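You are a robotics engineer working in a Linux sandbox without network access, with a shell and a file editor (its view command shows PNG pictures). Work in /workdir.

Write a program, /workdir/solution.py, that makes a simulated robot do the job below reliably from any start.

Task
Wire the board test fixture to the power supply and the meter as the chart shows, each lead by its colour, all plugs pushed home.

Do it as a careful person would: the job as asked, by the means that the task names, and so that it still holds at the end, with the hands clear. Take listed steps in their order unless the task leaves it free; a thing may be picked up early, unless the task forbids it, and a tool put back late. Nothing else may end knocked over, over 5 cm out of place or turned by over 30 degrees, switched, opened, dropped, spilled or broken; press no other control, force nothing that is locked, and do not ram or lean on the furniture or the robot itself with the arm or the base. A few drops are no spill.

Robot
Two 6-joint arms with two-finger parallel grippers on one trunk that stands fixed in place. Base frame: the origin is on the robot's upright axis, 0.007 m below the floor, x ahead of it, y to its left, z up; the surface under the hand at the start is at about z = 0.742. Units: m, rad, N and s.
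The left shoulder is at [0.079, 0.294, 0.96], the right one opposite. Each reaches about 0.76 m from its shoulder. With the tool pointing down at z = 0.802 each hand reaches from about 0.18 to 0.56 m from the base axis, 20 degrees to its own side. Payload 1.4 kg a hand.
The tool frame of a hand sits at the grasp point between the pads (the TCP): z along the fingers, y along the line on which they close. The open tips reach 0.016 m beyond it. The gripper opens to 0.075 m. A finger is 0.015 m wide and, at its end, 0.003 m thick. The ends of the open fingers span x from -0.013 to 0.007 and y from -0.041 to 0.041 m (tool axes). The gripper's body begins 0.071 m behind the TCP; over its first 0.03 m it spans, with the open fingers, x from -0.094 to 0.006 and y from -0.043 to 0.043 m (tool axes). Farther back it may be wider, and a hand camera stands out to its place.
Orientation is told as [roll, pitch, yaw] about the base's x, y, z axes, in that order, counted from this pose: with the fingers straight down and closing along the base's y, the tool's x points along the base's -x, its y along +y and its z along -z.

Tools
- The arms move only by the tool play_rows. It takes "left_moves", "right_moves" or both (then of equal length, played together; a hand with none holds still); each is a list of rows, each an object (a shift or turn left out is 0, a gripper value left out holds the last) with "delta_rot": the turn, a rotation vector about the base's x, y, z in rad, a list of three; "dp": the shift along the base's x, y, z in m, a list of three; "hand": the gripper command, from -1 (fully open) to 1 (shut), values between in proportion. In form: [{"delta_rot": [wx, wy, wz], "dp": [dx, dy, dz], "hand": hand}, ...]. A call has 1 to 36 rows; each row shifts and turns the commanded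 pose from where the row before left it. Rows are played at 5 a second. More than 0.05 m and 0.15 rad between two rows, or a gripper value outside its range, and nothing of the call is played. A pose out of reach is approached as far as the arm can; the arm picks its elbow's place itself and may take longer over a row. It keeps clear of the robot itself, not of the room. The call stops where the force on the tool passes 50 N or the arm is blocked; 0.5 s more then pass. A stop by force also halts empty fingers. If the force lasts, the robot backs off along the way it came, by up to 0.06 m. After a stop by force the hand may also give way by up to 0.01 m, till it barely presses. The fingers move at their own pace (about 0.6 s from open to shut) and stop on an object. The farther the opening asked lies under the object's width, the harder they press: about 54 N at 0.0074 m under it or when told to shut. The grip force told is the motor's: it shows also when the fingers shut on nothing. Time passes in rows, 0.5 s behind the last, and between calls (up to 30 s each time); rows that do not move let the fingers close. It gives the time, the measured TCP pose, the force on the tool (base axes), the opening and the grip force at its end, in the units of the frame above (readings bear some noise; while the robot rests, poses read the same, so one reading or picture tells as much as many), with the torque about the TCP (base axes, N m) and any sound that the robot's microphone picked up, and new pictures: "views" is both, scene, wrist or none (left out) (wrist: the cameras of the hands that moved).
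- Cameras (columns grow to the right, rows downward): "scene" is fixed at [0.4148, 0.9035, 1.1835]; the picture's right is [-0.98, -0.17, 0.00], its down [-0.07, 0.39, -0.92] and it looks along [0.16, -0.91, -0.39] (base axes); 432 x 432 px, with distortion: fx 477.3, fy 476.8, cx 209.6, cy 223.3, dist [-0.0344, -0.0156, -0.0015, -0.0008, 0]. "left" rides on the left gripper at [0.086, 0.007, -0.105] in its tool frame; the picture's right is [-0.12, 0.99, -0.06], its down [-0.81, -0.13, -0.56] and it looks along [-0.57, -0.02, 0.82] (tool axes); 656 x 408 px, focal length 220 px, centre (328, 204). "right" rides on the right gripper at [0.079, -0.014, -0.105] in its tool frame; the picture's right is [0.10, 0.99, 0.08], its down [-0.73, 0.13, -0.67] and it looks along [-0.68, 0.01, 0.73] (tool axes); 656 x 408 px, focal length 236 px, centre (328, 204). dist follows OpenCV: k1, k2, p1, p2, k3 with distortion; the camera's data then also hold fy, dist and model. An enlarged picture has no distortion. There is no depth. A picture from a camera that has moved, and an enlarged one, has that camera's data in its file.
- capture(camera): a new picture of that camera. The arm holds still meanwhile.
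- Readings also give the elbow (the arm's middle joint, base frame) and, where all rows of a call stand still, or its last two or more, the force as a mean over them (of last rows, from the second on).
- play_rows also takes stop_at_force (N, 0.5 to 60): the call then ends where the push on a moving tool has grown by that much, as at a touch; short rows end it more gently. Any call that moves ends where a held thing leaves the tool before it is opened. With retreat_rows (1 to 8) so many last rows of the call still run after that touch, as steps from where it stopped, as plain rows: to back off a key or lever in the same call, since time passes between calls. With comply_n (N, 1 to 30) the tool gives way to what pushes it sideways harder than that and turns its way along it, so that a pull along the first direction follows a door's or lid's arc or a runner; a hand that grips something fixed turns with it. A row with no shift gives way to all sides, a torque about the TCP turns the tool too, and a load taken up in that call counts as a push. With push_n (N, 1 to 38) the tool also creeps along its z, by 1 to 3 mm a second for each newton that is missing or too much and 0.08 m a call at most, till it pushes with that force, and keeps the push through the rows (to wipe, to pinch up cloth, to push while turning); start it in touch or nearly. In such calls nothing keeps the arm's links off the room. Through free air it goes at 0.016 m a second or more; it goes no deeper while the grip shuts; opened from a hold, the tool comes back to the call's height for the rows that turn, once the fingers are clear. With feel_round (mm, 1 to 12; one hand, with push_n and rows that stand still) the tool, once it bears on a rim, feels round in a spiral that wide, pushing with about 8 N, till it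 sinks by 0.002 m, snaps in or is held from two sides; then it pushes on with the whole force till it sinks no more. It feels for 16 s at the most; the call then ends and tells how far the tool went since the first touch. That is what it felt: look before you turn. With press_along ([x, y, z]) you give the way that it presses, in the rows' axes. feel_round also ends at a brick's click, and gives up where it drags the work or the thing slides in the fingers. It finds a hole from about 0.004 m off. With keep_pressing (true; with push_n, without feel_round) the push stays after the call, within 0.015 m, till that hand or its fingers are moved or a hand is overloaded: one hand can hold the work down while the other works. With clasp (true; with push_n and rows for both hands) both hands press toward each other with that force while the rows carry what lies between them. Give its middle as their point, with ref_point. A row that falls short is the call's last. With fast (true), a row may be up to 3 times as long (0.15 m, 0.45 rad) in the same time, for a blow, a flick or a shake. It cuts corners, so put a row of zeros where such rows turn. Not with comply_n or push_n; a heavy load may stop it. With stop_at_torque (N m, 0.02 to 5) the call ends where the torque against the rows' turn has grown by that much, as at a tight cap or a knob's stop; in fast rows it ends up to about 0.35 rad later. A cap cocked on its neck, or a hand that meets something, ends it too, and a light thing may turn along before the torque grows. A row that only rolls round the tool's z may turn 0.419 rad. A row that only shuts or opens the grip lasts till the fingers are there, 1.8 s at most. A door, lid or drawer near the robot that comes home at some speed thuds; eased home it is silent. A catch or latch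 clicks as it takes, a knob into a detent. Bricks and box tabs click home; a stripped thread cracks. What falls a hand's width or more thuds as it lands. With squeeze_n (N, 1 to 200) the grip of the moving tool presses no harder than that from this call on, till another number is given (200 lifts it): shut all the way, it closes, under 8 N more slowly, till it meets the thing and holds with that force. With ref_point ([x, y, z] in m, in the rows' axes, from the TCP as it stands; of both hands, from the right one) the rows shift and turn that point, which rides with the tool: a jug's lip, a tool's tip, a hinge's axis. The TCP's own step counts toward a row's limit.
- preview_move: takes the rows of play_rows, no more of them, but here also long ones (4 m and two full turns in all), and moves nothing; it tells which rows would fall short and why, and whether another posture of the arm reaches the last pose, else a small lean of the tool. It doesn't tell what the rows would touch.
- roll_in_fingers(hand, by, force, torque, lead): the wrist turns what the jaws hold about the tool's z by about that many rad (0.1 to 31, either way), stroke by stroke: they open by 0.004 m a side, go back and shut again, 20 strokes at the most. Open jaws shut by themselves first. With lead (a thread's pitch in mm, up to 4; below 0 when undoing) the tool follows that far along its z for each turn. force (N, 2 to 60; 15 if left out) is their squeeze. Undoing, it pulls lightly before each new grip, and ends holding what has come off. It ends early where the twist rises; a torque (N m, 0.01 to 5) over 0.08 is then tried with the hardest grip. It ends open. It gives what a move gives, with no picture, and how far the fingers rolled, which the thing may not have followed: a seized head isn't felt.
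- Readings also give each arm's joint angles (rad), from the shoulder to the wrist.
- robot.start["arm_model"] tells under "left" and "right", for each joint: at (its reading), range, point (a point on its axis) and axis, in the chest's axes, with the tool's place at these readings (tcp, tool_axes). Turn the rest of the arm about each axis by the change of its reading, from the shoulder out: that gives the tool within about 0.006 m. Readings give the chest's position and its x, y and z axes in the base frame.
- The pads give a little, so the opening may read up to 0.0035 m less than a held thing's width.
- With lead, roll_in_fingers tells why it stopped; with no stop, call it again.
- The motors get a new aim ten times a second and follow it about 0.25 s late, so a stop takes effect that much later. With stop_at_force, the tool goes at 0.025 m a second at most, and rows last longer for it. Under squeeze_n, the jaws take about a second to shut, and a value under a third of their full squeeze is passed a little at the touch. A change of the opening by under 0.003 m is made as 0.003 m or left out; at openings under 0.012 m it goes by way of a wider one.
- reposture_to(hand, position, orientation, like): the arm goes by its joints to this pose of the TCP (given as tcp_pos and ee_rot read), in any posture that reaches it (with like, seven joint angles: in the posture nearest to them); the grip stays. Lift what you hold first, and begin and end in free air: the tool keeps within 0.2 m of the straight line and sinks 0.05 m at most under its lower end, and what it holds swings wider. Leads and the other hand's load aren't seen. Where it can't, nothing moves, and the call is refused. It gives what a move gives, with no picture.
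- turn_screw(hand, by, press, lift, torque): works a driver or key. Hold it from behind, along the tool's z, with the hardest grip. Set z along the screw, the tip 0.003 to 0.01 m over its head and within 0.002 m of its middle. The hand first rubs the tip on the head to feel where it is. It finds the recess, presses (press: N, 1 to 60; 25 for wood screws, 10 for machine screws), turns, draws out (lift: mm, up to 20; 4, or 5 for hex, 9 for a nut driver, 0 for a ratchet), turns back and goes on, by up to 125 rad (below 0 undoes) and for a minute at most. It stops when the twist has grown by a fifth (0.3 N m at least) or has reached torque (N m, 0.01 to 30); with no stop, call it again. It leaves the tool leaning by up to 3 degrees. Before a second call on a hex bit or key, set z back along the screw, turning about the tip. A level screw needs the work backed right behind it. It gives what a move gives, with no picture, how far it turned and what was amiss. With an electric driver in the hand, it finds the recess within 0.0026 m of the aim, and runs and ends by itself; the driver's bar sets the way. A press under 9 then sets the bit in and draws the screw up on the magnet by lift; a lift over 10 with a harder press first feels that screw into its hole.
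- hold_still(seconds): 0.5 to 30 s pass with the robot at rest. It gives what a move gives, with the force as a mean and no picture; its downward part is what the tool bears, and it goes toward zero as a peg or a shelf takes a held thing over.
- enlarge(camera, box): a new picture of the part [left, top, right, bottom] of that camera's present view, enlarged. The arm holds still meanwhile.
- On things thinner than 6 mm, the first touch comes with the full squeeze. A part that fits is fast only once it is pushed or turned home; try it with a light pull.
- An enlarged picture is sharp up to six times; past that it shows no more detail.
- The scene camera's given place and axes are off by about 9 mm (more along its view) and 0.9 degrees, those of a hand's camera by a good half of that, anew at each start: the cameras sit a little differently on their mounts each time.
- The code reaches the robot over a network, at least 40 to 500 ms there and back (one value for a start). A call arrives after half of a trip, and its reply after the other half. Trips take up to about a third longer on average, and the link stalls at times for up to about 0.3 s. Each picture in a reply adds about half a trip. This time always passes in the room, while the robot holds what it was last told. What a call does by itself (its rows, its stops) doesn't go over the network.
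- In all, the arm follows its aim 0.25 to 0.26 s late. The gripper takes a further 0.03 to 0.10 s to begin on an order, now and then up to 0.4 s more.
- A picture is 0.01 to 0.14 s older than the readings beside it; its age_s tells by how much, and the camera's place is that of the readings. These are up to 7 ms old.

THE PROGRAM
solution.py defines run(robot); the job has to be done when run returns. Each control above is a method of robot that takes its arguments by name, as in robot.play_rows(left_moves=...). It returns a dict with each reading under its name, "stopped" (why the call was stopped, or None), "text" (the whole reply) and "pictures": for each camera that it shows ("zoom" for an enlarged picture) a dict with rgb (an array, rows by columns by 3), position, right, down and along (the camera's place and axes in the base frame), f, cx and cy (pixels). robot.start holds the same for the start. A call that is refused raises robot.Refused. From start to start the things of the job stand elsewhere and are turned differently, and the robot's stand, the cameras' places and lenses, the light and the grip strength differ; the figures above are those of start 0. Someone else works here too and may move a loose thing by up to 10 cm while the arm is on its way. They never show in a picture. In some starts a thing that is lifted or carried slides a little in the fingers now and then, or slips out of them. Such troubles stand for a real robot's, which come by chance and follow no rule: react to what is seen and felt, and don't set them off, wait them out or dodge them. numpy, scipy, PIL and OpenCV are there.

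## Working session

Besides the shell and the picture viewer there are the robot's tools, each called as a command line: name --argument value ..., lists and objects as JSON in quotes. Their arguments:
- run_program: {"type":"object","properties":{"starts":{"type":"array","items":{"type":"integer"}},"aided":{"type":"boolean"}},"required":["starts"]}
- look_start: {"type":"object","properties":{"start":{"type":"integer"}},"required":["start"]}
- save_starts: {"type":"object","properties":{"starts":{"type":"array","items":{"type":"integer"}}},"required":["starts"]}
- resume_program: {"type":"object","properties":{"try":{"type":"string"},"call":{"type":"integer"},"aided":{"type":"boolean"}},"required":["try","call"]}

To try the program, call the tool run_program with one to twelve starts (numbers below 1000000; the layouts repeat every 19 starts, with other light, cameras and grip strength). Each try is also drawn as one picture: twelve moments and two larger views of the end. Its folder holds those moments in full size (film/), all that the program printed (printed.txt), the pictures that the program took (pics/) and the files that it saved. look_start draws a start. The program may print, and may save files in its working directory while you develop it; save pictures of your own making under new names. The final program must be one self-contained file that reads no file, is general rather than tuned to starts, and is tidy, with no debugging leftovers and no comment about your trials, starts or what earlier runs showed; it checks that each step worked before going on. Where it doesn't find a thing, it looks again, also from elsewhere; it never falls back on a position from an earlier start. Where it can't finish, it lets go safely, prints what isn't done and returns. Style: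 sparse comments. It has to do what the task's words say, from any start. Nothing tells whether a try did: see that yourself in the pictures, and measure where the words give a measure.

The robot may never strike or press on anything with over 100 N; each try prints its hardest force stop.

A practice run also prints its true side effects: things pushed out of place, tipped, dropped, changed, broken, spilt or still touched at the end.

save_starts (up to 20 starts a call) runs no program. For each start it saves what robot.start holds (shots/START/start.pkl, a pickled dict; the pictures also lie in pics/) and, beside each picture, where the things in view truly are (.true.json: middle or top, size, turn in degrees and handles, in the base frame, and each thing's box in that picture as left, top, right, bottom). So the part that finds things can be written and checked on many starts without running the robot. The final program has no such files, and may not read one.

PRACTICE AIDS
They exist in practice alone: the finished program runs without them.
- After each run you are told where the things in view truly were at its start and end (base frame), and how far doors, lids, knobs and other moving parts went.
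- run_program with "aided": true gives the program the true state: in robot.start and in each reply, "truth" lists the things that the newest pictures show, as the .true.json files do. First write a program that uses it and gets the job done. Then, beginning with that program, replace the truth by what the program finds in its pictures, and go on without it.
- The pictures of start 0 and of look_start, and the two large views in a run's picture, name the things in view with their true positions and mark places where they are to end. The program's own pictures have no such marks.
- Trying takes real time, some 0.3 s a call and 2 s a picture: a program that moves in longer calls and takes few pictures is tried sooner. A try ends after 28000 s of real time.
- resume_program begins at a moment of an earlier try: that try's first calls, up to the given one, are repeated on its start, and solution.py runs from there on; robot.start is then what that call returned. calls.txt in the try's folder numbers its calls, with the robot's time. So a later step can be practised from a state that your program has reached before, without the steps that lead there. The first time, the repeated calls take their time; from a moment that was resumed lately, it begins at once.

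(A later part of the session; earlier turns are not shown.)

```bash
cd /workdir; cat src/38_shape.py src/40_arm.py src/45_plug.py
```

```text
# ---------------------------------------------------------------- shapes

# A finger's sections in the tool's frame: z, x of its slanting back, thickness. Its straight edge is at x = 6 mm.
FINGER = np.array([(-49, -94, 22), (-42, -75, 19), (-28, -50, 13), (-10, -31, 7), (16, -5, 3)]) * MM
TIPS = np.array([4.6, 0, 16]) * MM
IDLE = 16 * MM
PALM = np.array([(x, y, -74, 16) for x in (-84, -58, -32, -6) for y in (-33, -11, 11, 33)]
                + [(-44, 0, z, 32) for z in (-105, -135, -170)] + [(-82, 0, -96, 20)]) * MM


def finger_balls(pitch):
    """Balls that fill a finger whose pad lies at y = 0, no closer together than the pitch."""
    balls, z = [], 14.4 * MM
    while z > -64 * MM:
        back, thickness = (np.interp(z, FINGER[:, 0], FINGER[:, i]) for i in (1, 2))
        r = thickness / 2
        step = max(1.2 * r, pitch)
        first, last = back + 1.3 * r, 6 * MM - r
        balls += [(x, r, z, r) for x in np.linspace(first, last, int((last - first) / step) + 2)]
        z -= step
    return np.array(balls)


FINGER_BALLS = {False: finger_balls(16 * MM), True: finger_balls(3 * MM)}


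def carried(T, balls):
    centres = apply(T, balls[:, :3])
    return np.concatenate([centres, np.broadcast_to(balls[:, 3:], centres.shape[:-1] + (1,))], axis=-1)


def strung(a, b, shares, radius):
    """Balls along the lines from a to b."""
    centres = a[..., None, :] + (b - a)[..., None, :] * np.reshape(shares, (-1, 1))
    return np.concatenate([centres, np.full(centres.shape[:-1] + (1,), radius)], axis=-1)


def apart(a, b):
    """The least gap between two sets of balls; either may come as a stack of sets."""
    a, b = np.float32(a), np.float32(b)
    p, q = a[..., :3], np.swapaxes(b[..., :3], -1, -2)
    squares = (p * p).sum(axis=-1, keepdims=True) + (q * q).sum(axis=-2, keepdims=True) - 2 * p @ q
    return (np.sqrt(np.maximum(squares, 0)) - 1.15 * (a[..., 3:] + b[..., None, :, 3])).min(axis=(-1, -2), initial=1)


def screened(eye, points, balls):
    """Which of the points the balls hide from the eye."""
    rays, centres = points - eye, balls[:, :3] - eye
    along = unit(rays) @ centres.T
    inside = length(centres) ** 2 - along ** 2 < (balls[:, 3] * 1.1 + 0.5 * MM) ** 2
    return (inside & (along > 0.02) & (along < length(rays)[..., None])).any(axis=-1)


class Space:
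    """What the arms must keep off: a level floor and named blocks."""

    def __init__(self, floor):
        self.floor, self.blocks = floor, {}
        self.put("yoke", pose(), (-0.1, -0.44, 0.795), (0.156, 0.44, 0.848))
        self.put("trunk", pose(), (-0.1, -0.1, 0.0), (0.08, 0.1, 1.8))
        for y in (-0.3, 0.3):
            self.put(("shoulder", y), pose(p=(0.06, y, 0)), (-0.04, -0.04, 0.8), (0.045, 0.04, 0.99))

    def put(self, name, T, low, high):
        self.blocks[name] = inverse(T @ pose(p=np.add(low, high) / 2)), np.subtract(high, low) / 2

    def distance(self, points, floor=True):
        flat = np.float32(points).reshape(-1, 3).T
        least = flat[2] - np.float32(self.floor * floor)
        for T, half in self.blocks.values():
            d = abs(np.float32(T[:3, :3]) @ flat + np.float32(T[:3, 3:])) - np.float32(half)[:, None]
            least = np.minimum(least, np.sqrt((np.maximum(d, 0) ** 2).sum(axis=0)) + np.minimum(d.max(axis=0), 0))
        return least.reshape(np.shape(points)[:-1])

    def clearance(self, balls):
        return (self.distance(balls[..., :3]) - 1.15 * balls[..., 3]).min(axis=-1)

    def hides(self, eye, points):
        """Which of the points the blocks hide from the eye."""
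        hidden = np.zeros(np.shape(points)[:-1], bool)
        for T, half in self.blocks.values():
            start = apply(T, eye)
            way = apply(T, points) - start + 1e-9
            a, b = (-half - start) / way, (half - start) / way
            enter, leave = np.minimum(a, b).max(axis=-1), np.maximum(a, b).min(axis=-1)
            hidden |= (enter < leave) & (enter > 0) & (leave < 1)
        return hidden


BODY = Space(0.0)
# ---------------------------------------------------------------- arms

UPPER_ARM, FOREARM, WRIST, ELBOW_BEND = 0.264, 0.25227, 0.074, 0.2403
WRIST_TO_TCP = np.array([0.044, 0.0, 0.1663])
STIFFNESS = np.array([80, 80, 80, 10, 10, 10])
# What may be wrong with the readings: joint zeros, sag under gravity, camera mount, shoulder mount.
ERROR_MEAN = np.r_[0, 0, 5, 25, 0, 0, 0.8, 0, 12, 14, [0] * 6, 10, 0, 0, 0, -15, 0] * 1e-3
ERROR_SPREAD = np.r_[15, 15, 15, 35, 35, 35, 1, 2, 4, 4, 4, 4, 4, 6, 6, 6, 12, 12, 10, 15, 15, 8] * 1e-3


class Arm:
    """One arm's kinematics: as its motors tell it, and as calibrated by its camera."""

    def __init__(self, side, start):
        self.side = side
        self.sign = 1 if side == "right" else -1
        model = start["arm_model"][side]
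        self.limits = np.delete(model["range"], 2, axis=0)
        self.limits[0, 1] = 1.17  # farther in, the upper arm meets the trunk
        self.shoulder = np.r_[model["point"][0][:2], round(start["chest position"][2], 3)]
        self.errors = ERROR_MEAN.copy()
        self.update(start)
        self.aim, self.rest = self.read, self.q
        self.plug = self.hold = self.end = self.tips = None
        self.lens = View(start["pictures"][side])
        self.mount = inverse(self.read) @ self.lens.read

    def update(self, reply):
        R = Rotation.from_euler("xyz", reply[self.side + "_ee_rot"]).as_matrix() @ DOWN
        self.read = pose(R, reply[self.side + "_tcp_pos"])
        self.q = self.joints(self.read)
        self.opening = reply[self.side + "_gripper_width"]
        self.force = np.array(reply.get(self.side + "_mean force", reply[self.side + "_wrist_force"]))

    def chain(self, q):
        """Shoulder, elbow, wrist joint and wrist centre, and the tool's pose, for any array of postures."""
        q = np.moveaxis(np.asarray(q, float), -1, 0)
        pitches = np.stack([q[1], q[1] + q[2] - ELBOW_BEND, q[1] + q[2] + q[3]], axis=-1)
        out = turns(2, self.sign * q[0])
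        links = np.sin(pitches)[..., None] * out[..., None, :, 0] + np.cos(pitches)[..., None] * UP
        links = np.concatenate([0.02 * out[..., None, :, 0], links * [[UPPER_ARM], [FOREARM], [WRIST]]], axis=-2)
        points = self.shoulder + np.cumsum(links, axis=-2)
        T = np.zeros(q.shape[1:] + (4, 4))
        T[..., :3, :3] = (out @ turns(1, pitches[..., 2]) @ turns(0, self.sign * (q[4] - np.pi / 2))
                          @ turns(2, self.sign * q[5]))
        T[..., :3, 3] = points[..., 3, :] + T[..., :3, :3] @ WRIST_TO_TCP
        T[..., 3, 3] = 1
        return points, T

    def joints(self, T):
        """The posture for any array of poses as read; NaN where out of reach."""
        w = T[..., :3, 3] - T[..., :3, :3] @ WRIST_TO_TCP - self.shoulder
        swing = np.arctan2(w[..., 1], w[..., 0])
        M = turns(2, -swing) @ T[..., :3, :3]
        pitch = np.arctan2(M[..., 0, 2], M[..., 2, 2]) % (2 * np.pi)
        r = np.hypot(w[..., 0], w[..., 1]) - 0.02 - WRIST * np.sin(pitch)
        z = w[..., 2] - WRIST * np.cos(pitch)
        k = (r * r + z * z - UPPER_ARM ** 2 - FOREARM ** 2) / (2 * UPPER_ARM * FOREARM)
        bend = np.arccos(np.where(abs(k) < 1, k, np.nan))
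        lift = np.arctan2(r, z) - np.arctan2(FOREARM * np.sin(bend), UPPER_ARM + FOREARM * k)
        return np.stack([self.sign * swing, lift, bend + ELBOW_BEND, pitch - lift - bend - ELBOW_BEND,
                         np.pi / 2 - self.sign * np.arcsin(np.clip(M[..., 1, 2], -1, 1)),
                         self.sign * np.arctan2(M[..., 1, 0], M[..., 1, 1])], axis=-1)

    def ease(self, q):
        """How far postures are from a joint's limit or a stretched elbow, in rad."""
        room = np.minimum(q - self.limits[:, 0], self.limits[:, 1] - q).min(axis=-1)
        return np.nan_to_num(np.minimum(room, q[..., 2] - ELBOW_BEND - 0.3), nan=-1)

    def true_tool(self, q, errors=None):
        e = self.errors if errors is None else errors
        q = np.asarray(q, float)
        pitch, side = q[..., 1] + q[..., 2] + q[..., 3], q[..., 4] - np.pi / 2
        wrist = (0.94 + 0.62 * np.cos(side)) * np.sin(pitch)
        elbow = wrist + 5.4 * np.sin(q[..., 1] + q[..., 2] - ELBOW_BEND)
        loads = np.stack([elbow + 8.8 * np.sin(q[..., 1]), elbow, wrist, 0.62 * np.sin(side) * np.cos(pitch)], axis=-1)
        q = q + e[:6]
        q[..., 1:5] += e[6:10] * loads
        middle = np.array([0.3, 0.0, 0.8])
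        return nudged(pose(p=middle), e[16:22]) @ pose(p=-middle) @ self.chain(q)[1]

    def true_mount(self, errors=None):
        return nudged(self.mount, (self.errors if errors is None else errors)[10:16])

    def true_camera(self, q, errors=None):
        return self.true_tool(q, errors) @ self.true_mount(errors)

    def find_tips(self, views):
        """Note the pixel between the fingertips, which stay dark in all of the camera's pictures."""
        mount, size, reach = self.true_mount(), np.array([56, 24]), 12
        expected = self.lens.project(TIPS, mount)
        corner, model = np.int32(expected) - [28, 8], np.ones(8 * size[::-1], np.float32)
        finger = np.array([(x, y + IDLE / 2, z) for z, back, thick in FINGER[-2:] for x in (back, TIPS[0]) for y in (0, thick)])
        for side in (-1, 1):
            outline = (self.lens.project(finger * [1, side, 1], mount) - corner + 0.5) * 8
            cv2.fillConvexPoly(model, cv2.convexHull(np.int32(outline)), 0)
        image = np.float32(np.log(np.percentile([view.grey for view in views], 75, axis=0) + 40))
        (x0, y0), (x1, y1) = corner - reach, corner + size + reach
        score, at = summit(cv2.matchTemplate(image[y0:y1, x0:x1], cv2.resize(model, size, interpolation=cv2.INTER_AREA),
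                                             cv2.TM_CCOEFF_NORMED))
        self.tips = expected + at - reach if score > 0.8 else None

    def solve(self, T):
        """The postures that truly put the tool at these poses."""
        read = T
        for _ in range(4):
            read = read @ np.linalg.inv(self.true_tool(np.nan_to_num(self.joints(read)))) @ T
        q = self.joints(read)
        miss = abs(self.true_tool(np.nan_to_num(q)) - T).max(axis=(-1, -2))
        return np.where(miss[..., None] < 0.002, q, np.nan)

    @property
    def tool(self):
        return self.true_tool(self.q)

    @property
    def load(self):
        return carried(self.hold, self.plug.balls) if self.plug else np.zeros((0, 4))

    def hand(self, opening, fine=False):
        """Balls that fill the hand, in the tool's frame: camera, stalk, palm and fingers."""
        camera = apply(self.mount, [0, 0, -0.02])
        finger = FINGER_BALLS[fine] + [0, opening / 2, 0, 0]
        stalk = strung(camera, np.array([-0.044, 0, camera[2]]), (0.2, 0.35, 0.5, 0.65), 6 * MM)
        return np.vstack([np.r_[camera, 19 * MM], stalk, PALM, finger, finger * [1, -1, 1, 1]])

    def links(self, q):
        """Balls that fill the upper arm, the forearm and the wrist."""
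        shoulder, elbow, wrist, centre = np.moveaxis(self.chain(q)[0], -2, 0)
        motor = centre + np.cross(rz(self.sign * q[..., 0])[..., 1], unit(wrist - centre))
        return np.concatenate([strung(shoulder, elbow, (0.45, 0.63, 0.81, 1.0), 0.045),
                               strung(elbow, wrist, (0.2, 0.4, 0.6, 0.8, 1.0), 0.042),
                               strung(centre, motor, (0.045, 0.07), 0.037)], axis=-2)

    def leeway(self, q):
        """How far the robot's controller, which goes by the motors, takes the hand to be from the body."""
        hand = self.hand(0.025)
        balls = carried(self.chain(q)[1], np.vstack([hand, strung(hand[0, :3], PALM[13, :3], (0.3, 0.6), 9 * MM)]))
        return (BODY.distance(balls[..., :3]) - np.maximum(balls[..., 3] * 0.75 + 15 * MM, balls[..., 3] + 8 * MM)).min(axis=-1)

    def winding(self, q, point):
        """How far the joints' aims must lead a posture for a point of the tool to press down with one newton."""
        heights = apply(self.chain(q + np.eye(7, 6) * 1e-4)[1], point)[:, 2]
        return (heights[6] - heights[:6]) / 1e-4 / STIFFNESS

    def balls(self, q=None, opening=None, fine=False):
        q = self.q if q is None else q
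        hand = self.hand(self.opening if opening is None else opening, fine)
        return np.concatenate([carried(self.true_tool(q), hand), self.links(q)], axis=-2)
# ---------------------------------------------------------------- plugs

# Thickness, width and length of the body and of the metal, in mm at scale 1.
PLUGS = {"banana": (10.4, 10.4, 26.5, 3.6, 3.6, 13.3), "USB": (8.75, 15.45, 26.8, 4.3, 11.4, 8.45),
         "CHARGE": (7.8, 12.6, 26.8, 2.6, 8.0, 6.1)}
# How far apart the ends of a lead may be held.
LEAD = 0.33
BULK = np.array(list(itertools.product((-0.3, 0, 0.3), (-0.3, 0, 0.3), np.linspace(-0.9, -0.1, 12))))
MIDDLE = -13 * MM * UP
ENDS = np.outer([-26 * MM, 5 * MM], UP)
# The passes of a fit: how far it looks in mm, and the scatter and the blur in mm of each round of tries.
SEARCH = ((9, ((1.3, 0.8), (1.0, 0.6), (0.6, 0.5), (0.3, 0.3))), (6, ((1.0, 0.4), (0.4, 0.4), (0.15, 0.2))), (2, ()), (2, ()))
ROUND = unit(np.array([d for d in itertools.product(range(-2, 3), repeat=3) if np.abs(d).max() == 2]))


def rounded(low, high, radius):
    corners = np.array(list(itertools.product(*zip(np.add(low, radius), np.subtract(high, radius)))))
    return (corners[:, None] + radius * ROUND).reshape(-1, 3)


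def ring(radius, z):
    return rz(np.arange(24) * 15 * DEG)[..., 0] * radius + z * UP


class Plug:
    """One end of a lead. Its frame lies in the body's front face: z toward the tip, y along the width."""

    def __init__(self, colour, socket, scale):
        self.colour, self.socket = colour, socket
        self.kind = socket[1] if socket[1] in PLUGS else "banana"
        t, w, long, metal_t, metal_w, metal = np.array(PLUGS[self.kind]) * MM * scale
        self.size, self.metal = np.array([t, w, long]), metal
        if self.kind == "banana":
            tip = np.vstack([ring(metal_w / 2, 0), ring(metal_w / 2, metal - 2 * MM), ring(metal_w / 5, metal)])
        else:
            tip = rounded((-metal_t / 2, -metal_w / 2, -MM), (metal_t / 2, metal_w / 2, metal), 0.8 * MM)
        self.parts = [rounded((-t / 2, -w / 2, -long), (t / 2, w / 2, 0), 1.8 * MM),
                      np.vstack([ring(3.25 * MM, -long), ring(2.35 * MM, -long * 1.32)]), tip]
        self.balls = np.array([(0, 0, z, w / 2) for z in np.linspace(-long - 5 * MM, metal - 4 * MM, 5)])
        self.T = self.mate = self.grips = None
        self.tether = LEAD
        self.seen = self.standing = self.home = False

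    def __str__(self):
        return f"{self.colour} lead to {self.socket[0]} {self.socket[1]}"

    def slack(self, T):
        """How much farther than these poses the plug may go from the lead's other end."""
        return self.tether - length(T[..., :3, 3] - self.mate.T[:3, 3])

    def purity(self, view, T):
        """The share of the body that the view shows in one colour."""
        points = apply(T, BULK * self.size)
        colours = view.sample(view.project(points[view.sees(points)] if view.sees(points).any() else points)[None])[0]
        d = colours - np.median(colours, axis=0)
        return np.mean((length(d - d.mean(axis=1, keepdims=True)) < 0.3) & (abs(d.mean(axis=1)) < 0.45))

    def outline(self, view, T):
        """Visible points of the outline in the plug's frame, their outward normals in the picture, and their parts."""
        points, normals, hulls = [], [], []
        for part in self.parts:
            uv = view.project(apply(T, part))
            order = cv2.convexHull(np.float32(uv), returnPoints=False)[:, 0]
            order = np.r_[order, order[0]]
            sides = np.diff(uv[order], axis=0)
            way = np.r_[0, np.cumsum(length(sides) + 1e-9)]
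            marks = np.arange(0, way[-1], 0.6 * MM * view.f / length(T[:3, 3] - view.eye))[:300]
            outward = unit(sides[:, ::-1] * [1, -1])
            points.append(np.array([np.interp(marks, way, x) for x in part[order].T]).T)
            normals.append(outward[np.searchsorted(way, marks, "right") - 1])
            hulls.append((outward, (outward * uv[order[:-1]]).sum(axis=1)))
        parts = np.repeat(range(3), [len(p) for p in points])
        points, normals = np.vstack(points), np.vstack(normals)
        world = apply(T, points)
        keep = view.shows(world, 3) & ~screened(view.eye, world, view.balls) & (points[:, 2] > self.parts[1][-1, 2] + 0.1 * MM)
        for i, (outward, offset) in enumerate(hulls):
            keep &= (parts == i) | ((view.project(world) @ outward.T - offset).max(axis=1) > 1.5)
        return points[keep], normals[keep], parts[keep]

    def edges(self, view, T, offsets):
        """For each point of the outline: how well the picture shows an edge at each offset, and how the point moves."""
        points, normals, parts = self.outline(view, T)
        if (parts < 2).sum() < 8:
            return np.zeros((0, len(offsets))), np.zeros((0, 8)), parts[:0]
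        gain = view.f / ((T[:3, 3] - view.eye) @ view.T[:3, 2])
        uv = view.project(apply(T, points))
        span = max(1.2, 0.22 * MM * gain)
        inner, outer = (view.sample(uv[:, None] + normals[:, None] * (offsets * gain + d)[:, None]) for d in (-span, span))
        own = np.median(view.sample((uv - normals * 2.5 * MM * gain)[None, parts < 2])[0], axis=0)

        def unlike(a, b, shade):
            d = a - b
            mean = d.mean(axis=-1)
            return np.hypot(length(d - mean[..., None]), shade * mean)

        step = unlike(inner, outer, 0.7)
        near, far = unlike(inner, own, 0.25), unlike(outer, own, 0.25)
        plastic = (np.maximum(far - near, 0) + 0.25 * step) / (1 + (near / 0.5) ** 2)
        strength = np.where(parts[:, None] < 2, plastic, 0.8 * step)
        crest = cv2.dilate(strength, np.ones((1, 2 * int(2 * span / gain / (offsets[1] - offsets[0])) + 1)))
        score = (strength / (crest + 1e-6)) ** 3 * crest ** 2 / (crest ** 2 + 0.07 ** 2)
        moves = [((view.project(apply(T @ nudged(pose(), d), points)) - uv) * normals).sum(axis=1) for d in np.eye(6) * 1e-5]
        return score, np.c_[np.transpose(moves) / (1e-5 * gain), normals], parts

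    def fit(self, views, prior, spread, plays=None):
        """The pose that best explains the views, and the share of each part's outline that they show there.

        spread is how far the prior may be off, in the plug's axes; plays is how far each view may be off.
        """
        plays = np.repeat(plays or [0.05 * MM] * len(views), 2)
        spread = np.r_[spread, plays]
        random, z = np.random.default_rng(0), np.zeros(len(spread))
        pitch = 0.1 * MM
        for reach, rounds in SEARCH:
            reach = reach * MM + abs(z[6:] * plays).max() * 1.5
            offsets = np.arange(-reach, reach, pitch)
            T = prior @ nudged(pose(), (z * spread)[:6])
            scores, moves, parts = zip(*(self.edges(view, T, offsets) for view in views))
            J = np.c_[np.vstack(moves)[:, :6], block_diag(*(m[:, 6:] for m in moves))] * spread
            score, parts = np.vstack(scores), np.concatenate(parts)
            if not len(parts):
                return prior, np.zeros(3)
            zero, rows = J[:, :6] @ z[:6], np.arange(len(J))

            def columns(z):
                return np.clip(np.int32((z @ J.T - zero + reach) / pitch + 0.5), 0, len(offsets) - 1)

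            for scatter, width in rounds:
                wide = cv2.GaussianBlur(score, (0, 1), width * MM / pitch) * width / 0.25
                free = random.random((3000, len(z))) < np.linspace(0, 1, 3000)[:, None]
                tries = z + free * random.normal(0, scatter, free.shape)
                z = tries[np.argmax(wide[rows, columns(tries)].sum(axis=1) - 0.7 * (tries ** 2).sum(axis=1))]
            for width in (0.35 * MM, 0.25 * MM, 0.25 * MM):
                now = J @ z - zero
                best = np.argmax(score * (abs(offsets - now[:, None]) < 2 * width), axis=1)
                weight = score[rows, best] / (1 + ((offsets[best] - now) / (0.6 * width)) ** 2) / (0.3 * MM) ** 2
                z = np.linalg.solve(J.T * weight @ J + np.eye(len(z)), J.T * weight @ (offsets[best] + zero))
        shown = cv2.dilate(score, np.ones((1, 5)))[rows, columns(z)]
        return prior @ nudged(pose(), (z * spread)[:6]), np.bincount(parts, shown, 3) / (np.bincount(parts, minlength=3) + 2)
```

```bash
cd /workdir; cat src/50_bench.py src/60_rig.py
```

```text
# ---------------------------------------------------------------- the bench

class Bench:
    """The table's height, the instruments on it, and the sightings that also calibrate the arms."""

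    def __init__(self, arms, space):
        self.arms, self.space = arms, space
        self.chart = Chart()
        self.table = None
        self.z, self.scale = 0.735, 1.015
        self.panels = {name: Panel(name) for name in CASES}
        self.sightings, self.plugs = [], []

    def frame(self, name):
        return self.panels[name].frame(self)

    def placed(self):
        return [panel for panel in self.panels.values() if panel.place is not None]

    def row(self):
        """A frame in the middle of the row of instruments: x along it to the right, y to the back."""
        places = np.array([panel.place[:2] for panel in self.placed()])
        along = np.linalg.svd(places - places.mean(axis=0))[2][0]
        along *= np.sign(sum(np.cos(heading(along) - panel.place[2]) for panel in self.placed()))
        return pose(rz(heading(along)), np.r_[places.mean(axis=0), self.z])

    def furnish(self):
        """Enter what is known of the bench among the obstacles."""
        for panel in self.placed():
            width, depth, height = panel.size * self.scale
            T = pose(rz(panel.place[2]), np.r_[panel.place[:2], self.z])
            self.space.put(panel.name, T, (-width / 2, -depth / 2, -0.01), (width / 2, depth / 2, height))
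            (x0, x1, y0, y1) = np.array(FITTINGS[panel.name]) * MM * self.scale
            self.space.put((panel.name, "fitting"), T, (x0, y0, height - 0.01), (x1, y1, height + 6 * MM))
        for plug in self.plugs:
            self.space.blocks.pop(plug.socket, None)
            if plug.home:
                plug.T = pose(plug.T[:3, :3], self.seat(plug)[:3, 3])
                self.space.put(plug.socket, plug.T, -plug.size * [0.5, 0.5, 1.4], plug.size * [0.5, 0.5, 0])
        if self.chart.place is not None:
            width, height = np.array([0.22, 0.305]) * self.chart.place[3]
            T = self.chart.frame(np.r_[self.chart.place[:3], 1], self.z)
            self.space.put("chart", T, (-width, -0.02, -0.02), (width, height, 0.006))
            self.space.put("easel", T, (-width, -0.02, -0.17), (width, 0.6 * height, 0))

    def find_table(self, margin):
        """Find where the table's colour ends, and keep the arms from what stands round it."""
        row, dot = self.row(), 4 * MM
        x, y = np.meshgrid(np.arange(-0.8, 0.8, dot), np.arange(-0.45, 0.25, dot))
        points = apply(row, np.dstack([x, y, 0 * x]))
        total, count = np.zeros(x.shape), np.zeros(x.shape)
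        for view, _ in self.sightings:
            plane, size = row @ pose(np.eye(3) * dot, (x[0, 0], y[0, 0], 0)), x.shape[::-1]
            rgb, valid = view.flatten(np.log(blur(np.float32(view.rgb), 0.8) + 8), plane, size)
            valid &= (view.flatten(view.unhidden(), plane, size)[0] > 0) & ~self.space.hides(view.eye, points)
            valid &= (unit(view.eye - points)[..., 2] > 0.4)
            sample = valid & (abs(x) < 0.42) & (abs(y) < 0.12)
            if sample.sum() > 500:
                d = rgb - np.median(rgb[sample], axis=0)
                shade = d.mean(axis=2)
                total += valid * np.exp(-(length(d - shade[..., None]) / 0.13) ** 2 - (shade / 1.0) ** 2)
                count += valid
        likeness = total / np.maximum(count, 1)

        def edge(along, where, low, high):
            bins = np.int32(np.clip((along[where & (count > 0)] - low) / dot + 5, 0, (high - low) / dot + 10))
            n = np.convolve(np.bincount(bins, minlength=11)[1:-1], np.ones(4), "valid")
            level = np.convolve(np.bincount(bins, likeness[where & (count > 0)], 11)[1:-1], np.ones(4), "valid") / (n + 1)
            step = (level[:-4] - level[4:]) * np.minimum(np.minimum(n[:-4], n[4:]) / 150, 1)
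            return step.max(), low + np.argmax(step) * dot

        def outline(yaw):
            u, v = x * np.cos(yaw) + y * np.sin(yaw), y * np.cos(yaw) - x * np.sin(yaw)
            sides = [edge(side * u, v > -0.15, 0.38, 0.62) for side in (-1, 1)]
            return np.array(sides + [edge(-v, abs(u) < 0.45, 0.07, 0.4)])

        yaw = max(np.arange(-20, 20, 0.5) * DEG, key=lambda yaw: (outline(yaw)[:, 0] ** 2).sum())
        steps, edges = outline(yaw).T
        self.likeness, self.steps = likeness, steps
        left, right, front = np.where(steps > 0.25, edges, (0.48, 0.48, 0.2))
        T = row @ pose(rz(yaw))
        self.table = inverse(T), np.array([-left, -front]), np.array([right, 0.35])
        self.space.put("side wall", T, (right - margin, -2, -1), (2, 2, 2))
        self.space.put("back wall", T, (-2, 0.35, -1), (2, 2, 2))
        self.space.put("cabinet", T, (-2, -2, -1), (margin - left - 0.01, 2, 0.112 + margin))

    def inside(self, points):
        """How far points are inside the table's edges."""
        T, low, high = self.table
        p = apply(T, points)[..., :2]
        return np.minimum(p - low, high - p).min(axis=-1)

    def ground(self, points):
        """The height of the table or the instrument under points."""
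        z = np.full(np.shape(points)[:-1], self.z)
        for panel in self.placed():
            frame = panel.frame(self)
            z[(abs(apply(np.linalg.inv(frame), points)[..., :2]) < panel.size[:2] / 2).all(axis=-1)] = frame[2, 3]
        return z

    def search(self, view, panel, least=7, share=0.45):
        """Where a view shows a panel, whichever way it is turned; None if it does not."""
        dot = 1.5 * MM
        z = self.z + panel.size[2] * self.scale
        reach = 2.0 * (view.T[2, 3] - z)
        plane = pose(np.eye(3) * dot, np.r_[view.T[:2, 3] - reach, z])
        flat, valid = view.flatten(np.log(view.grey + 20), plane, (int(2 * reach / dot),) * 2)
        x, y, w, h = cv2.boundingRect(np.uint8(valid))
        if min(w, h) < 150:
            return None
        flat = (blur(flat, 1.0) - blur(flat, 5))[y:y + h, x:x + w]
        flat = flat / np.sqrt(blur(flat ** 2, 8) + 0.01) * valid[y:y + h, x:x + w]
        guesses = []
        for yaw in np.arange(-200, 20, 5) * DEG:
            H = rz(yaw) * self.scale / dot
            H[:, 2] = 70, 70, 1
            model = panel.draw(H, (141, 141))
            scores = cv2.filter2D(flat, -1, blur(model, 1.0) - blur(model, 5), borderType=cv2.BORDER_CONSTANT)
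            for _ in range(2):
                _, score, _, at = cv2.minMaxLoc(scores)
                guesses.append((score, np.r_[apply(plane, [at[0] + x, at[1] + y, 0])[:2], yaw]))
                cv2.circle(scores, at, 15, 0, -1)
        guesses = [place for _, place in sorted(guesses, key=lambda guess: -guess[0])[:4]]
        counts = [len(track(view, panel, panel.frame(self, place), 0.012)[0]) for place in guesses]
        return guesses[np.argmax(counts)] if max(counts) >= max(least, share * len(panel.patches)) else None

    def align(self, view, panel, place, point):
        """How clearly a view shows a panel's print round a point, and the place near this one at which it does."""
        def match(twist):
            frame = panel.frame(self, place + [0, 0, twist])
            centre = apply(frame, point)
            clarity, strength, pixel = register(view, panel, frame, centre, 0.02)
            return strength - abs(twist), clarity, place + np.r_[(view.at_height(pixel, centre[2]) - centre)[:2], twist]

        matches = [match(twist * DEG) for twist in (0, -2, 2)]
        if matches[0][1] < CLEAR or matches[0][0] < max(matches[1][0], matches[2][0]):
            matches += [match(twist * DEG) for twist in (-12, -9, -7, -5, -3.5, -1, 1, 3.5, 5, 7, 9, 12)]
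        return max(matches, key=lambda match: match[0])[1:]

    def follow(self, view, panel, point):
        """Take note if the view shows that a panel has moved. False if it does not show the panel."""
        clarity, place = self.align(view, panel, panel.place, point)
        if clarity < CLEAR:
            place = self.search(view, panel, 4, 0.25)
            if place is not None:
                clarity, place = self.align(view, panel, place, point)
        if clarity >= CLEAR and length((place - panel.place) * [1, 1, 0.15]) > 4.5 * MM:
            panel.place = place
            self.furnish()
        return clarity >= CLEAR

    def loops(self):
        """Balls round the arches that the leads make over their sockets."""
        return np.reshape([np.r_[plug.T[:3, 3] + 0.04 * UP, 0.048] for plug in self.plugs if plug.home], (-1, 4))

    def seat(self, plug):
        """The plug's pose when it is home."""
        panel = self.panels[plug.socket[0]]
        return pose(rz(panel.place[2]) @ DOWN, apply(panel.frame(self), panel.sockets[plug.socket[1]]))

    def sight(self, view, slack):
        """The print of every placed panel that the view shows, as name: (points, pixels)."""
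        seen = {panel.name: track(view, panel, panel.frame(self), slack) for panel in self.placed()}
        return {name: match for name, match in seen.items() if len(match[0]) >= 5}

    def points_of(self, seen, frames):
        return np.vstack([apply(frames[name], points) for name, (points, _) in seen.items()])

    def whitener(self, view, points):
        """Weights for a view's pixel errors that allow for the play in the arm's joints."""
        at = view.project(points)
        play = [nudged(view.T, d) for d in np.diag(np.repeat([0.4 * MM, 0.0015], 3))]
        play += [view.T @ inverse(view.arm.true_camera(view.q)) @ view.arm.true_camera(view.q + d)
                 for d in np.diag([0.003, 0, 0, 0.002, 0.002, 0.003])]
        J = np.array([(view.project(points, T) - at).ravel() for T in play])
        return np.linalg.inv(np.linalg.cholesky(J.T @ J + np.eye(at.size) * 0.15 ** 2 * view.f / 240))

    def adjust(self):
        """Fit the arms' errors, the table's height, the scale and the instruments' places to all sightings."""
        panels = self.placed()
        sightings = [(view, seen) for view, seen in self.sightings if seen]
        frames = {panel.name: panel.frame(self) for panel in panels}
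        weights = [self.whitener(view, self.points_of(seen, frames)) for view, seen in sightings]
        pixels = [np.vstack([uv for _, uv in seen.values()]) for _, seen in sightings]
        postures = np.array([view.q for view, _ in sightings])
        places = np.ravel([panel.place for panel in panels])
        mean = np.r_[ERROR_MEAN, ERROR_MEAN, 0.735, 1.015, places]
        spread = np.r_[ERROR_SPREAD, ERROR_SPREAD, 0.015, 0.03, [0.05, 0.05, 0.2] * len(panels)]

        def misfits(z):
            x = mean + z * spread
            self.z, self.scale = x[44:46]
            for i, arm in enumerate(self.arms):
                arm.errors = x[22 * i:22 * i + 22]
            for i, panel in enumerate(panels):
                panel.place = x[46 + 3 * i:49 + 3 * i]
                frames[panel.name] = panel.frame(self)
            cameras = {arm: arm.true_camera(postures) for arm in self.arms}
            return [weights[i] @ (view.project(self.points_of(seen, frames), cameras[view.arm][i]) - pixels[i]).ravel()
                    for i, (view, seen) in enumerate(sightings)]

        def errors(z):
            prints = [e / (1 + np.mean(e ** 2) / 3) ** 0.3 for e in misfits(z)]
            tips = [(arm.lens.project(TIPS, arm.true_mount()) - arm.tips) / 0.5 for arm in self.arms if arm.tips is not None]
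            return np.concatenate(prints + tips + [z])

        now = np.r_[self.arms[0].errors, self.arms[1].errors, self.z, self.scale, places]
        left = misfits(least_squares(errors, (now - mean) / spread, max_nfev=12, ftol=1e-4).x)
        for view, _ in self.sightings:
            view.T = view.arm.true_camera(view.q)
        return np.array([np.sqrt(np.mean(e ** 2)) for e in left])
# ---------------------------------------------------------------- the robot

ROOM = 18 * MM
# The joints stick within about this much of their aim.
STICTION = np.array([5.5, 14, -11, 8, -5.5, 8]) * 1e-3


class Trouble(Exception):
    """A step did not work."""


class Rig:
    """Moves and pictures, with the commanded poses kept track of."""

    def __init__(self, robot):
        self.robot = robot
        self.arms = [Arm(side, robot.start) for side in ("left", "right")]
        self.space = Space(0.85)
        self.bench = Bench(self.arms, self.space)
        self.reply = robot.start
        self.random = np.random.default_rng(0)

    def other(self, arm):
        return self.arms[arm is self.arms[0]]

    def obstacles(self, arm):
        return np.vstack([self.other(arm).balls(), self.bench.loops()])

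    def call(self, control, **arguments):
        try:
            return getattr(self.robot, control)(**arguments)
        except self.robot.Refused as refusal:
            raise Trouble(f"{control} was refused: {refusal}") from None

    def play(self, arm, path, grip=None):
        """Run an arm through a list of postures."""
        self.heard, aims = "", [arm.aim]
        for T in arm.chain(np.array(path))[1]:
            last, step = aims[-1], gap(aims[-1], T)
            count = int(max(length(step[:3]) / 0.049, length(step[3:]) / 0.149)) + 1
            aims += [nudged(last, step * (i + 1) / count) for i in range(count)]
        steps = np.round([gap(a, b) for a, b in zip(aims, aims[1:])], 7)
        for first in range(0, len(steps), 36):
            rows = [{"dp": step[:3].tolist(), "delta_rot": step[3:].tolist()} for step in steps[first:first + 36]]
            if grip is not None:
                rows[0]["hand"] = float(np.clip(1 - 2 * grip / 0.075, -1, 1))
            self.reply = self.call("play_rows", **{arm.side + "_moves": rows})
            for each in self.arms:
                each.update(self.reply)
            self.heard += " ".join(re.findall(r"^heard.*", self.reply["text"], re.MULTILINE))
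            short = re.search(r"\(row (\d+):.*short by ([\d.]+) m", self.reply["text"])
            if self.reply["stopped"]:
                arm.aim = arm.read
                raise Trouble(f"the {arm.side} arm was stopped")
            if short:
                i = first + int(short[1]) - 1
                arm.aim = nudged(aims[i], steps[i] * max(0, 1 - (float(short[2]) + MM) / (length(steps[i, :3]) + MM)))
                raise Trouble(f"the {arm.side} arm fell short")
            arm.aim = aims[first + len(rows)]

    def steps(self, arm, postures, pace=1.0):
        """Rows through the postures from the commanded one, eased in and out."""
        knots = np.array([arm.joints(arm.aim)] + list(postures))
        if not np.isfinite(knots).all():
            raise Trouble(f"out of the {arm.side} arm's reach")
        fine = np.vstack([np.linspace(a, b, 12, endpoint=False) for a, b in zip(knots, knots[1:])] + [knots[-1:]])
        T = arm.chain(fine)[1]
        shift = length(np.diff(T[:, :3, 3], axis=0))
        twist = np.linalg.norm(np.diff(T[:, :3, :3], axis=0), axis=(1, 2)) / np.sqrt(2)
        swing = abs(np.diff(fine, axis=0)).max(axis=1)
        way = np.r_[0, np.cumsum(np.max([shift / 0.042, twist / 0.135, swing / 0.2], axis=0) / pace + 1e-9)]
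        count = int(np.ceil(way[-1])) + (way[-1] > 0.5)
        speeds = np.ones(count)
        speeds[[0, -1]] = 0.5
        marks = np.cumsum(speeds) / speeds.sum() * way[-1]
        return list(np.array([np.interp(marks, way, joint) for joint in fine.T]).T)

    def grip(self, arm, opening):
        self.play(arm, [arm.joints(arm.aim)] * 3, opening)

    def room(self, arm, q, opening=None, load=None, others=None):
        """How far postures keep an arm and its load from the surroundings, from itself and from other balls."""
        balls = arm.balls(q, opening)
        room = np.minimum(apart(balls[..., :1, :], balls[..., -11:-2, :]) + 9 * MM, arm.leeway(q) + 12 * MM)
        if load is not None:
            balls = np.concatenate([balls, carried(arm.true_tool(q), load)], axis=-2)
        room = np.minimum(room, self.space.clearance(balls))
        return room if others is None else np.minimum(room, apart(balls, others))

    def fits(self, arm, q, opening):
        """Whether a posture leaves the fingertips just free and the rest of the arm some room."""
        balls = arm.balls(q, opening, fine=True)
        balls[:, 3] += np.clip(0.15 * (length(balls[:, :3] - arm.true_tool(q)[:3, 3]) - 0.03), -1.5 * MM, 7 * MM)
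        return self.space.clearance(balls) > 0 and apart(balls[:1], balls[-11:-2]) > -12 * MM and arm.leeway(q) > 5 * MM

    def route(self, arm, goal, careful=True):
        """Postures that lead clear of everything to the goal, or None. A careful route also spares the leads."""
        start, other = arm.joints(arm.aim), self.other(arm)
        others = np.vstack([other.balls(), carried(other.tool, other.load)])
        ends = np.array([start, goal])

        def margins(q):
            hand = carried(arm.true_tool(q), np.vstack([arm.hand(arm.opening), arm.load]))
            return np.c_[self.room(arm, q, None, arm.load, others), ROOM + careful * apart(hand, self.bench.loops())]

        tight = margins(ends)

        def clear(q):
            need = np.minimum((tight + 0.08 * length(q[:, None] - ends)[..., None]).min(axis=1), ROOM) - 2 * MM
            good = (arm.ease(q) > min(0.04, arm.ease(ends).min() - 0.001)) & (margins(q) > need).all(axis=1)
            if arm.plug and (careful or arm.plug.mate.home):
                slack = arm.plug.slack(arm.true_tool(np.vstack([ends, q])) @ arm.hold)
                good &= slack[2:] > min(0, slack[:2].min()) - 0.01
            return good

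        def free(a, b):
            return clear(np.linspace(a, b, int(4 + 22 * abs(a - b).max()))).all()

        def cost(*knots):
            tcp = arm.chain(np.vstack([np.linspace(a, b, 6) for a, b in zip(knots, knots[1:])]))[1][:, :3, 3]
            return length(np.diff(tcp, axis=0)).sum() + 0.1 * length(np.diff(knots, axis=0)).sum()

        if free(start, goal):
            return [goal]
        outward, inward = [start], [goal]
        for spread in (0.12, 0.2, 0.3, 0.45, 0.6, 0.3, 0.45, 0.6):
            shares = np.clip(self.random.uniform(-0.2, 1.2, (50, 1)), 0, 1)
            vias = start + shares * (goal - start) + self.random.normal(0, spread, (50, 6))
            for via in sorted(vias[clear(vias)], key=lambda via: cost(start, via, goal)):
                first, second = free(start, via), free(via, goal)
                if first and second:
                    return [via, goal]
                outward += [via] * int(first)
                inward += [via] * int(second)
            pairs = itertools.product(outward[-20:], inward[-20:])
            for a, b in sorted(pairs, key=lambda pair: cost(start, *pair, goal))[:200:5]:
                if free(a, b):
                    return [a, b, goal]
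        return None

    def travel(self, arm, goal, grip=None, way=None):
        for tries_left in (2, 1, 0):
            way = way or (np.isfinite(goal).all() and (self.route(arm, goal) or self.route(arm, goal, careful=False)))
            if not way:
                raise Trouble(f"no clear way for the {arm.side} arm")
            try:
                return self.play(arm, self.steps(arm, way, 0.7 if arm.plug else 1.0), grip)
            except Trouble:
                if self.reply["stopped"] or not tries_left:
                    raise
                way = None

    def line(self, arm, T, pace):
        """Rows that take the tool straight to a pose."""
        start = arm.true_tool(arm.joints(arm.aim))
        path = arm.solve(np.array([nudged(start, gap(start, T) * share) for share in (0.25, 0.5, 0.75, 1)]))
        if arm.ease(path).min() < 0.02:
            raise Trouble(f"out of the {arm.side} arm's reach")
        return self.steps(arm, path, pace)

    def glide(self, arm, T, shake=1.3, pace=0.15, grip=None):
        """Go straight to a pose, trembling so that the joints' friction does not hold the arm off its way."""
        rows = self.line(arm, T, pace)
        sizes = np.r_[np.ones(len(rows)), np.linspace(shake, 0.8, int(3.5 * shake)), 0]
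        rows += rows[-1:] * (len(sizes) - len(rows))
        self.play(arm, rows + np.outer(sizes * (-1) ** np.arange(len(rows)), STICTION), grip)
        if shake >= 2:
            arm.aim = nudged(arm.aim, 0.7 * gap(arm.aim, arm.read))

    def settle(self, arm, T, point, tolerance):
        """Glide to a pose until a point of the tool is there. Returns the offset that makes up for a lead's pull."""
        offset = np.zeros(3)
        for ease in np.linspace(1, 2.2, 8):
            self.glide(arm, shifted(T, offset))
            miss = apply(T, point) - apply(arm.tool, point)
            if length(miss * [1, 1, 0.4]) < ease * tolerance:
                break
            offset = np.clip(offset + 0.6 * miss, -6 * MM, 6 * MM)
        return offset

    def withdraw(self, arm, distance=0.05):
        """Draw a hand up and back, as far as there is room."""
        tool = arm.tool
        ways = np.array([UP, unit(UP - tool[:3, 2]), -tool[:3, 2]])
        poses = shifted(tool, np.vstack([ways * distance * share for share in (1, 0.6, 0.3)]))
        q = arm.solve(poses)
        others = self.other(arm).balls()
        need = min(self.room(arm, arm.q, others=others), 8 * MM)
        good = (arm.ease(q) > 0.03) & (self.room(arm, np.nan_to_num(q), others=others) > need)
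        if good.any():
            self.glide(arm, poses[np.argmax(good)], 0, 0.25)

    def make_way(self, arm, balls, margin=0.04):
        """Take an arm out of the way of these balls, unless it is already."""
        if apart(arm.balls(), balls) > margin:
            return
        swing, reach, rise, tilt = np.array(list(itertools.product(
            np.arange(-1.0, 1.01, 0.25), (0.19, 0.24), (-0.01, 0.05, 0.12), (0.0, 0.6)))).T
        q = arm.joints(pose(attitude(swing, tilt), arm.shoulder + rz(swing)[..., 0] * (reach + 0.12 * tilt)[:, None]
                            + np.outer(rise + 0.1 * tilt, UP)))
        q = q[arm.ease(q) > 0.1]
        q = q[self.room(arm, q, others=self.obstacles(arm)) > ROOM]
        if len(q):
            gain = np.minimum(apart(arm.balls(q), balls), margin + 0.04) - 0.01 * length(q - arm.q)
            self.travel(arm, q[np.argmax(gain)])

    def face(self, arm, points, distance, liking, share=1.0):
        """Go where the camera sees that share of the points; liking rates directions to the eye and postures."""
        points = np.reshape(points, (-1, 3))
        target, count, draw = points.mean(axis=0), 12000, self.random.uniform
        R = attitude(heading(target - arm.shoulder) + draw(-2.3, 2.3, count), draw(-0.6, 1.4, count), draw(-0.9, 0.9, count))
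        pixels = np.c_[draw((0.3, 0.2), (0.7, 0.45), (count, 2)) * arm.lens.size, np.ones(count)]
        mount, opening = arm.true_mount(), arm.opening if arm.plug else IDLE
        offsets = apply(mount, unit(pixels @ np.linalg.inv(arm.lens.K).T) * draw(*distance, (count, 1)))
        q = arm.joints(pose(R, target - (R @ offsets[..., None])[..., 0]))
        q = q[arm.ease(q) > 0.1]
        cameras = arm.true_tool(q) @ mount
        x = apply(inverse(cameras), points) @ arm.lens.K.T
        uv = x[..., :2] / np.maximum(x[..., 2:], 1e-4)
        framed = ((uv > 6) & (uv < arm.lens.size - 6)).all(axis=2)
        columns, rows = np.moveaxis(np.int32(uv * framed[..., None]), -1, 0)
        arm.lens.T, arm.lens.balls = mount, arm.hand(opening, fine=True)
        framed = (framed * arm.lens.unhidden()[rows, columns]).mean(axis=1) >= share
        q, eyes = q[framed], cameras[framed, :3, 3]
        stretch = np.maximum(arm.chain(q)[0][:, 2, 0] - 0.5, 0)
        order = np.argsort(0.03 * length(q - arm.q) + 20 * stretch - liking(unit(eyes - target), q))[:600]
        others, tries = self.obstacles(arm), 4
        for batch in np.array_split(order, len(order) // 40 + 1):
            for i in batch[self.room(arm, q[batch], others=others) > ROOM + 5 * MM] if len(batch) else ():
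                balls = np.vstack([arm.links(q[i]), self.other(arm).balls(fine=True)])
                if (screened(eyes[i], points, balls) | self.space.hides(eyes[i], points)).mean() <= 1 - share:
                    way = self.route(arm, q[i])
                    if way:
                        self.travel(arm, q[i], None if arm.plug else IDLE, way)
                        return True
                    tries -= 1
                    if not tries:
                        return False
        return False

    def look(self, arm, at=None, zoom=1.0):
        """A picture from an arm's camera, enlarged about a point if one is given."""
        if at is None:
            picture = self.call("capture", camera=arm.side)["pictures"][arm.side]
        else:
            half = arm.lens.size / np.clip(zoom, 1.1, 6) / 2
            middle = np.clip(arm.lens.project(at, arm.true_camera(arm.q)), half, arm.lens.size - half)
            box = [int(round(edge)) for edge in np.r_[middle - half, middle + half]]
            picture = self.call("enlarge", camera=arm.side, box=box)["pictures"]["zoom"]
        view = View(picture)
        view.arm = arm
        view.q = arm.joints(view.read @ inverse(arm.mount))
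        view.T = arm.true_camera(view.q)
        view.balls = np.vstack([arm.balls(view.q, fine=True), self.other(arm).balls(fine=True)])
        return view
```

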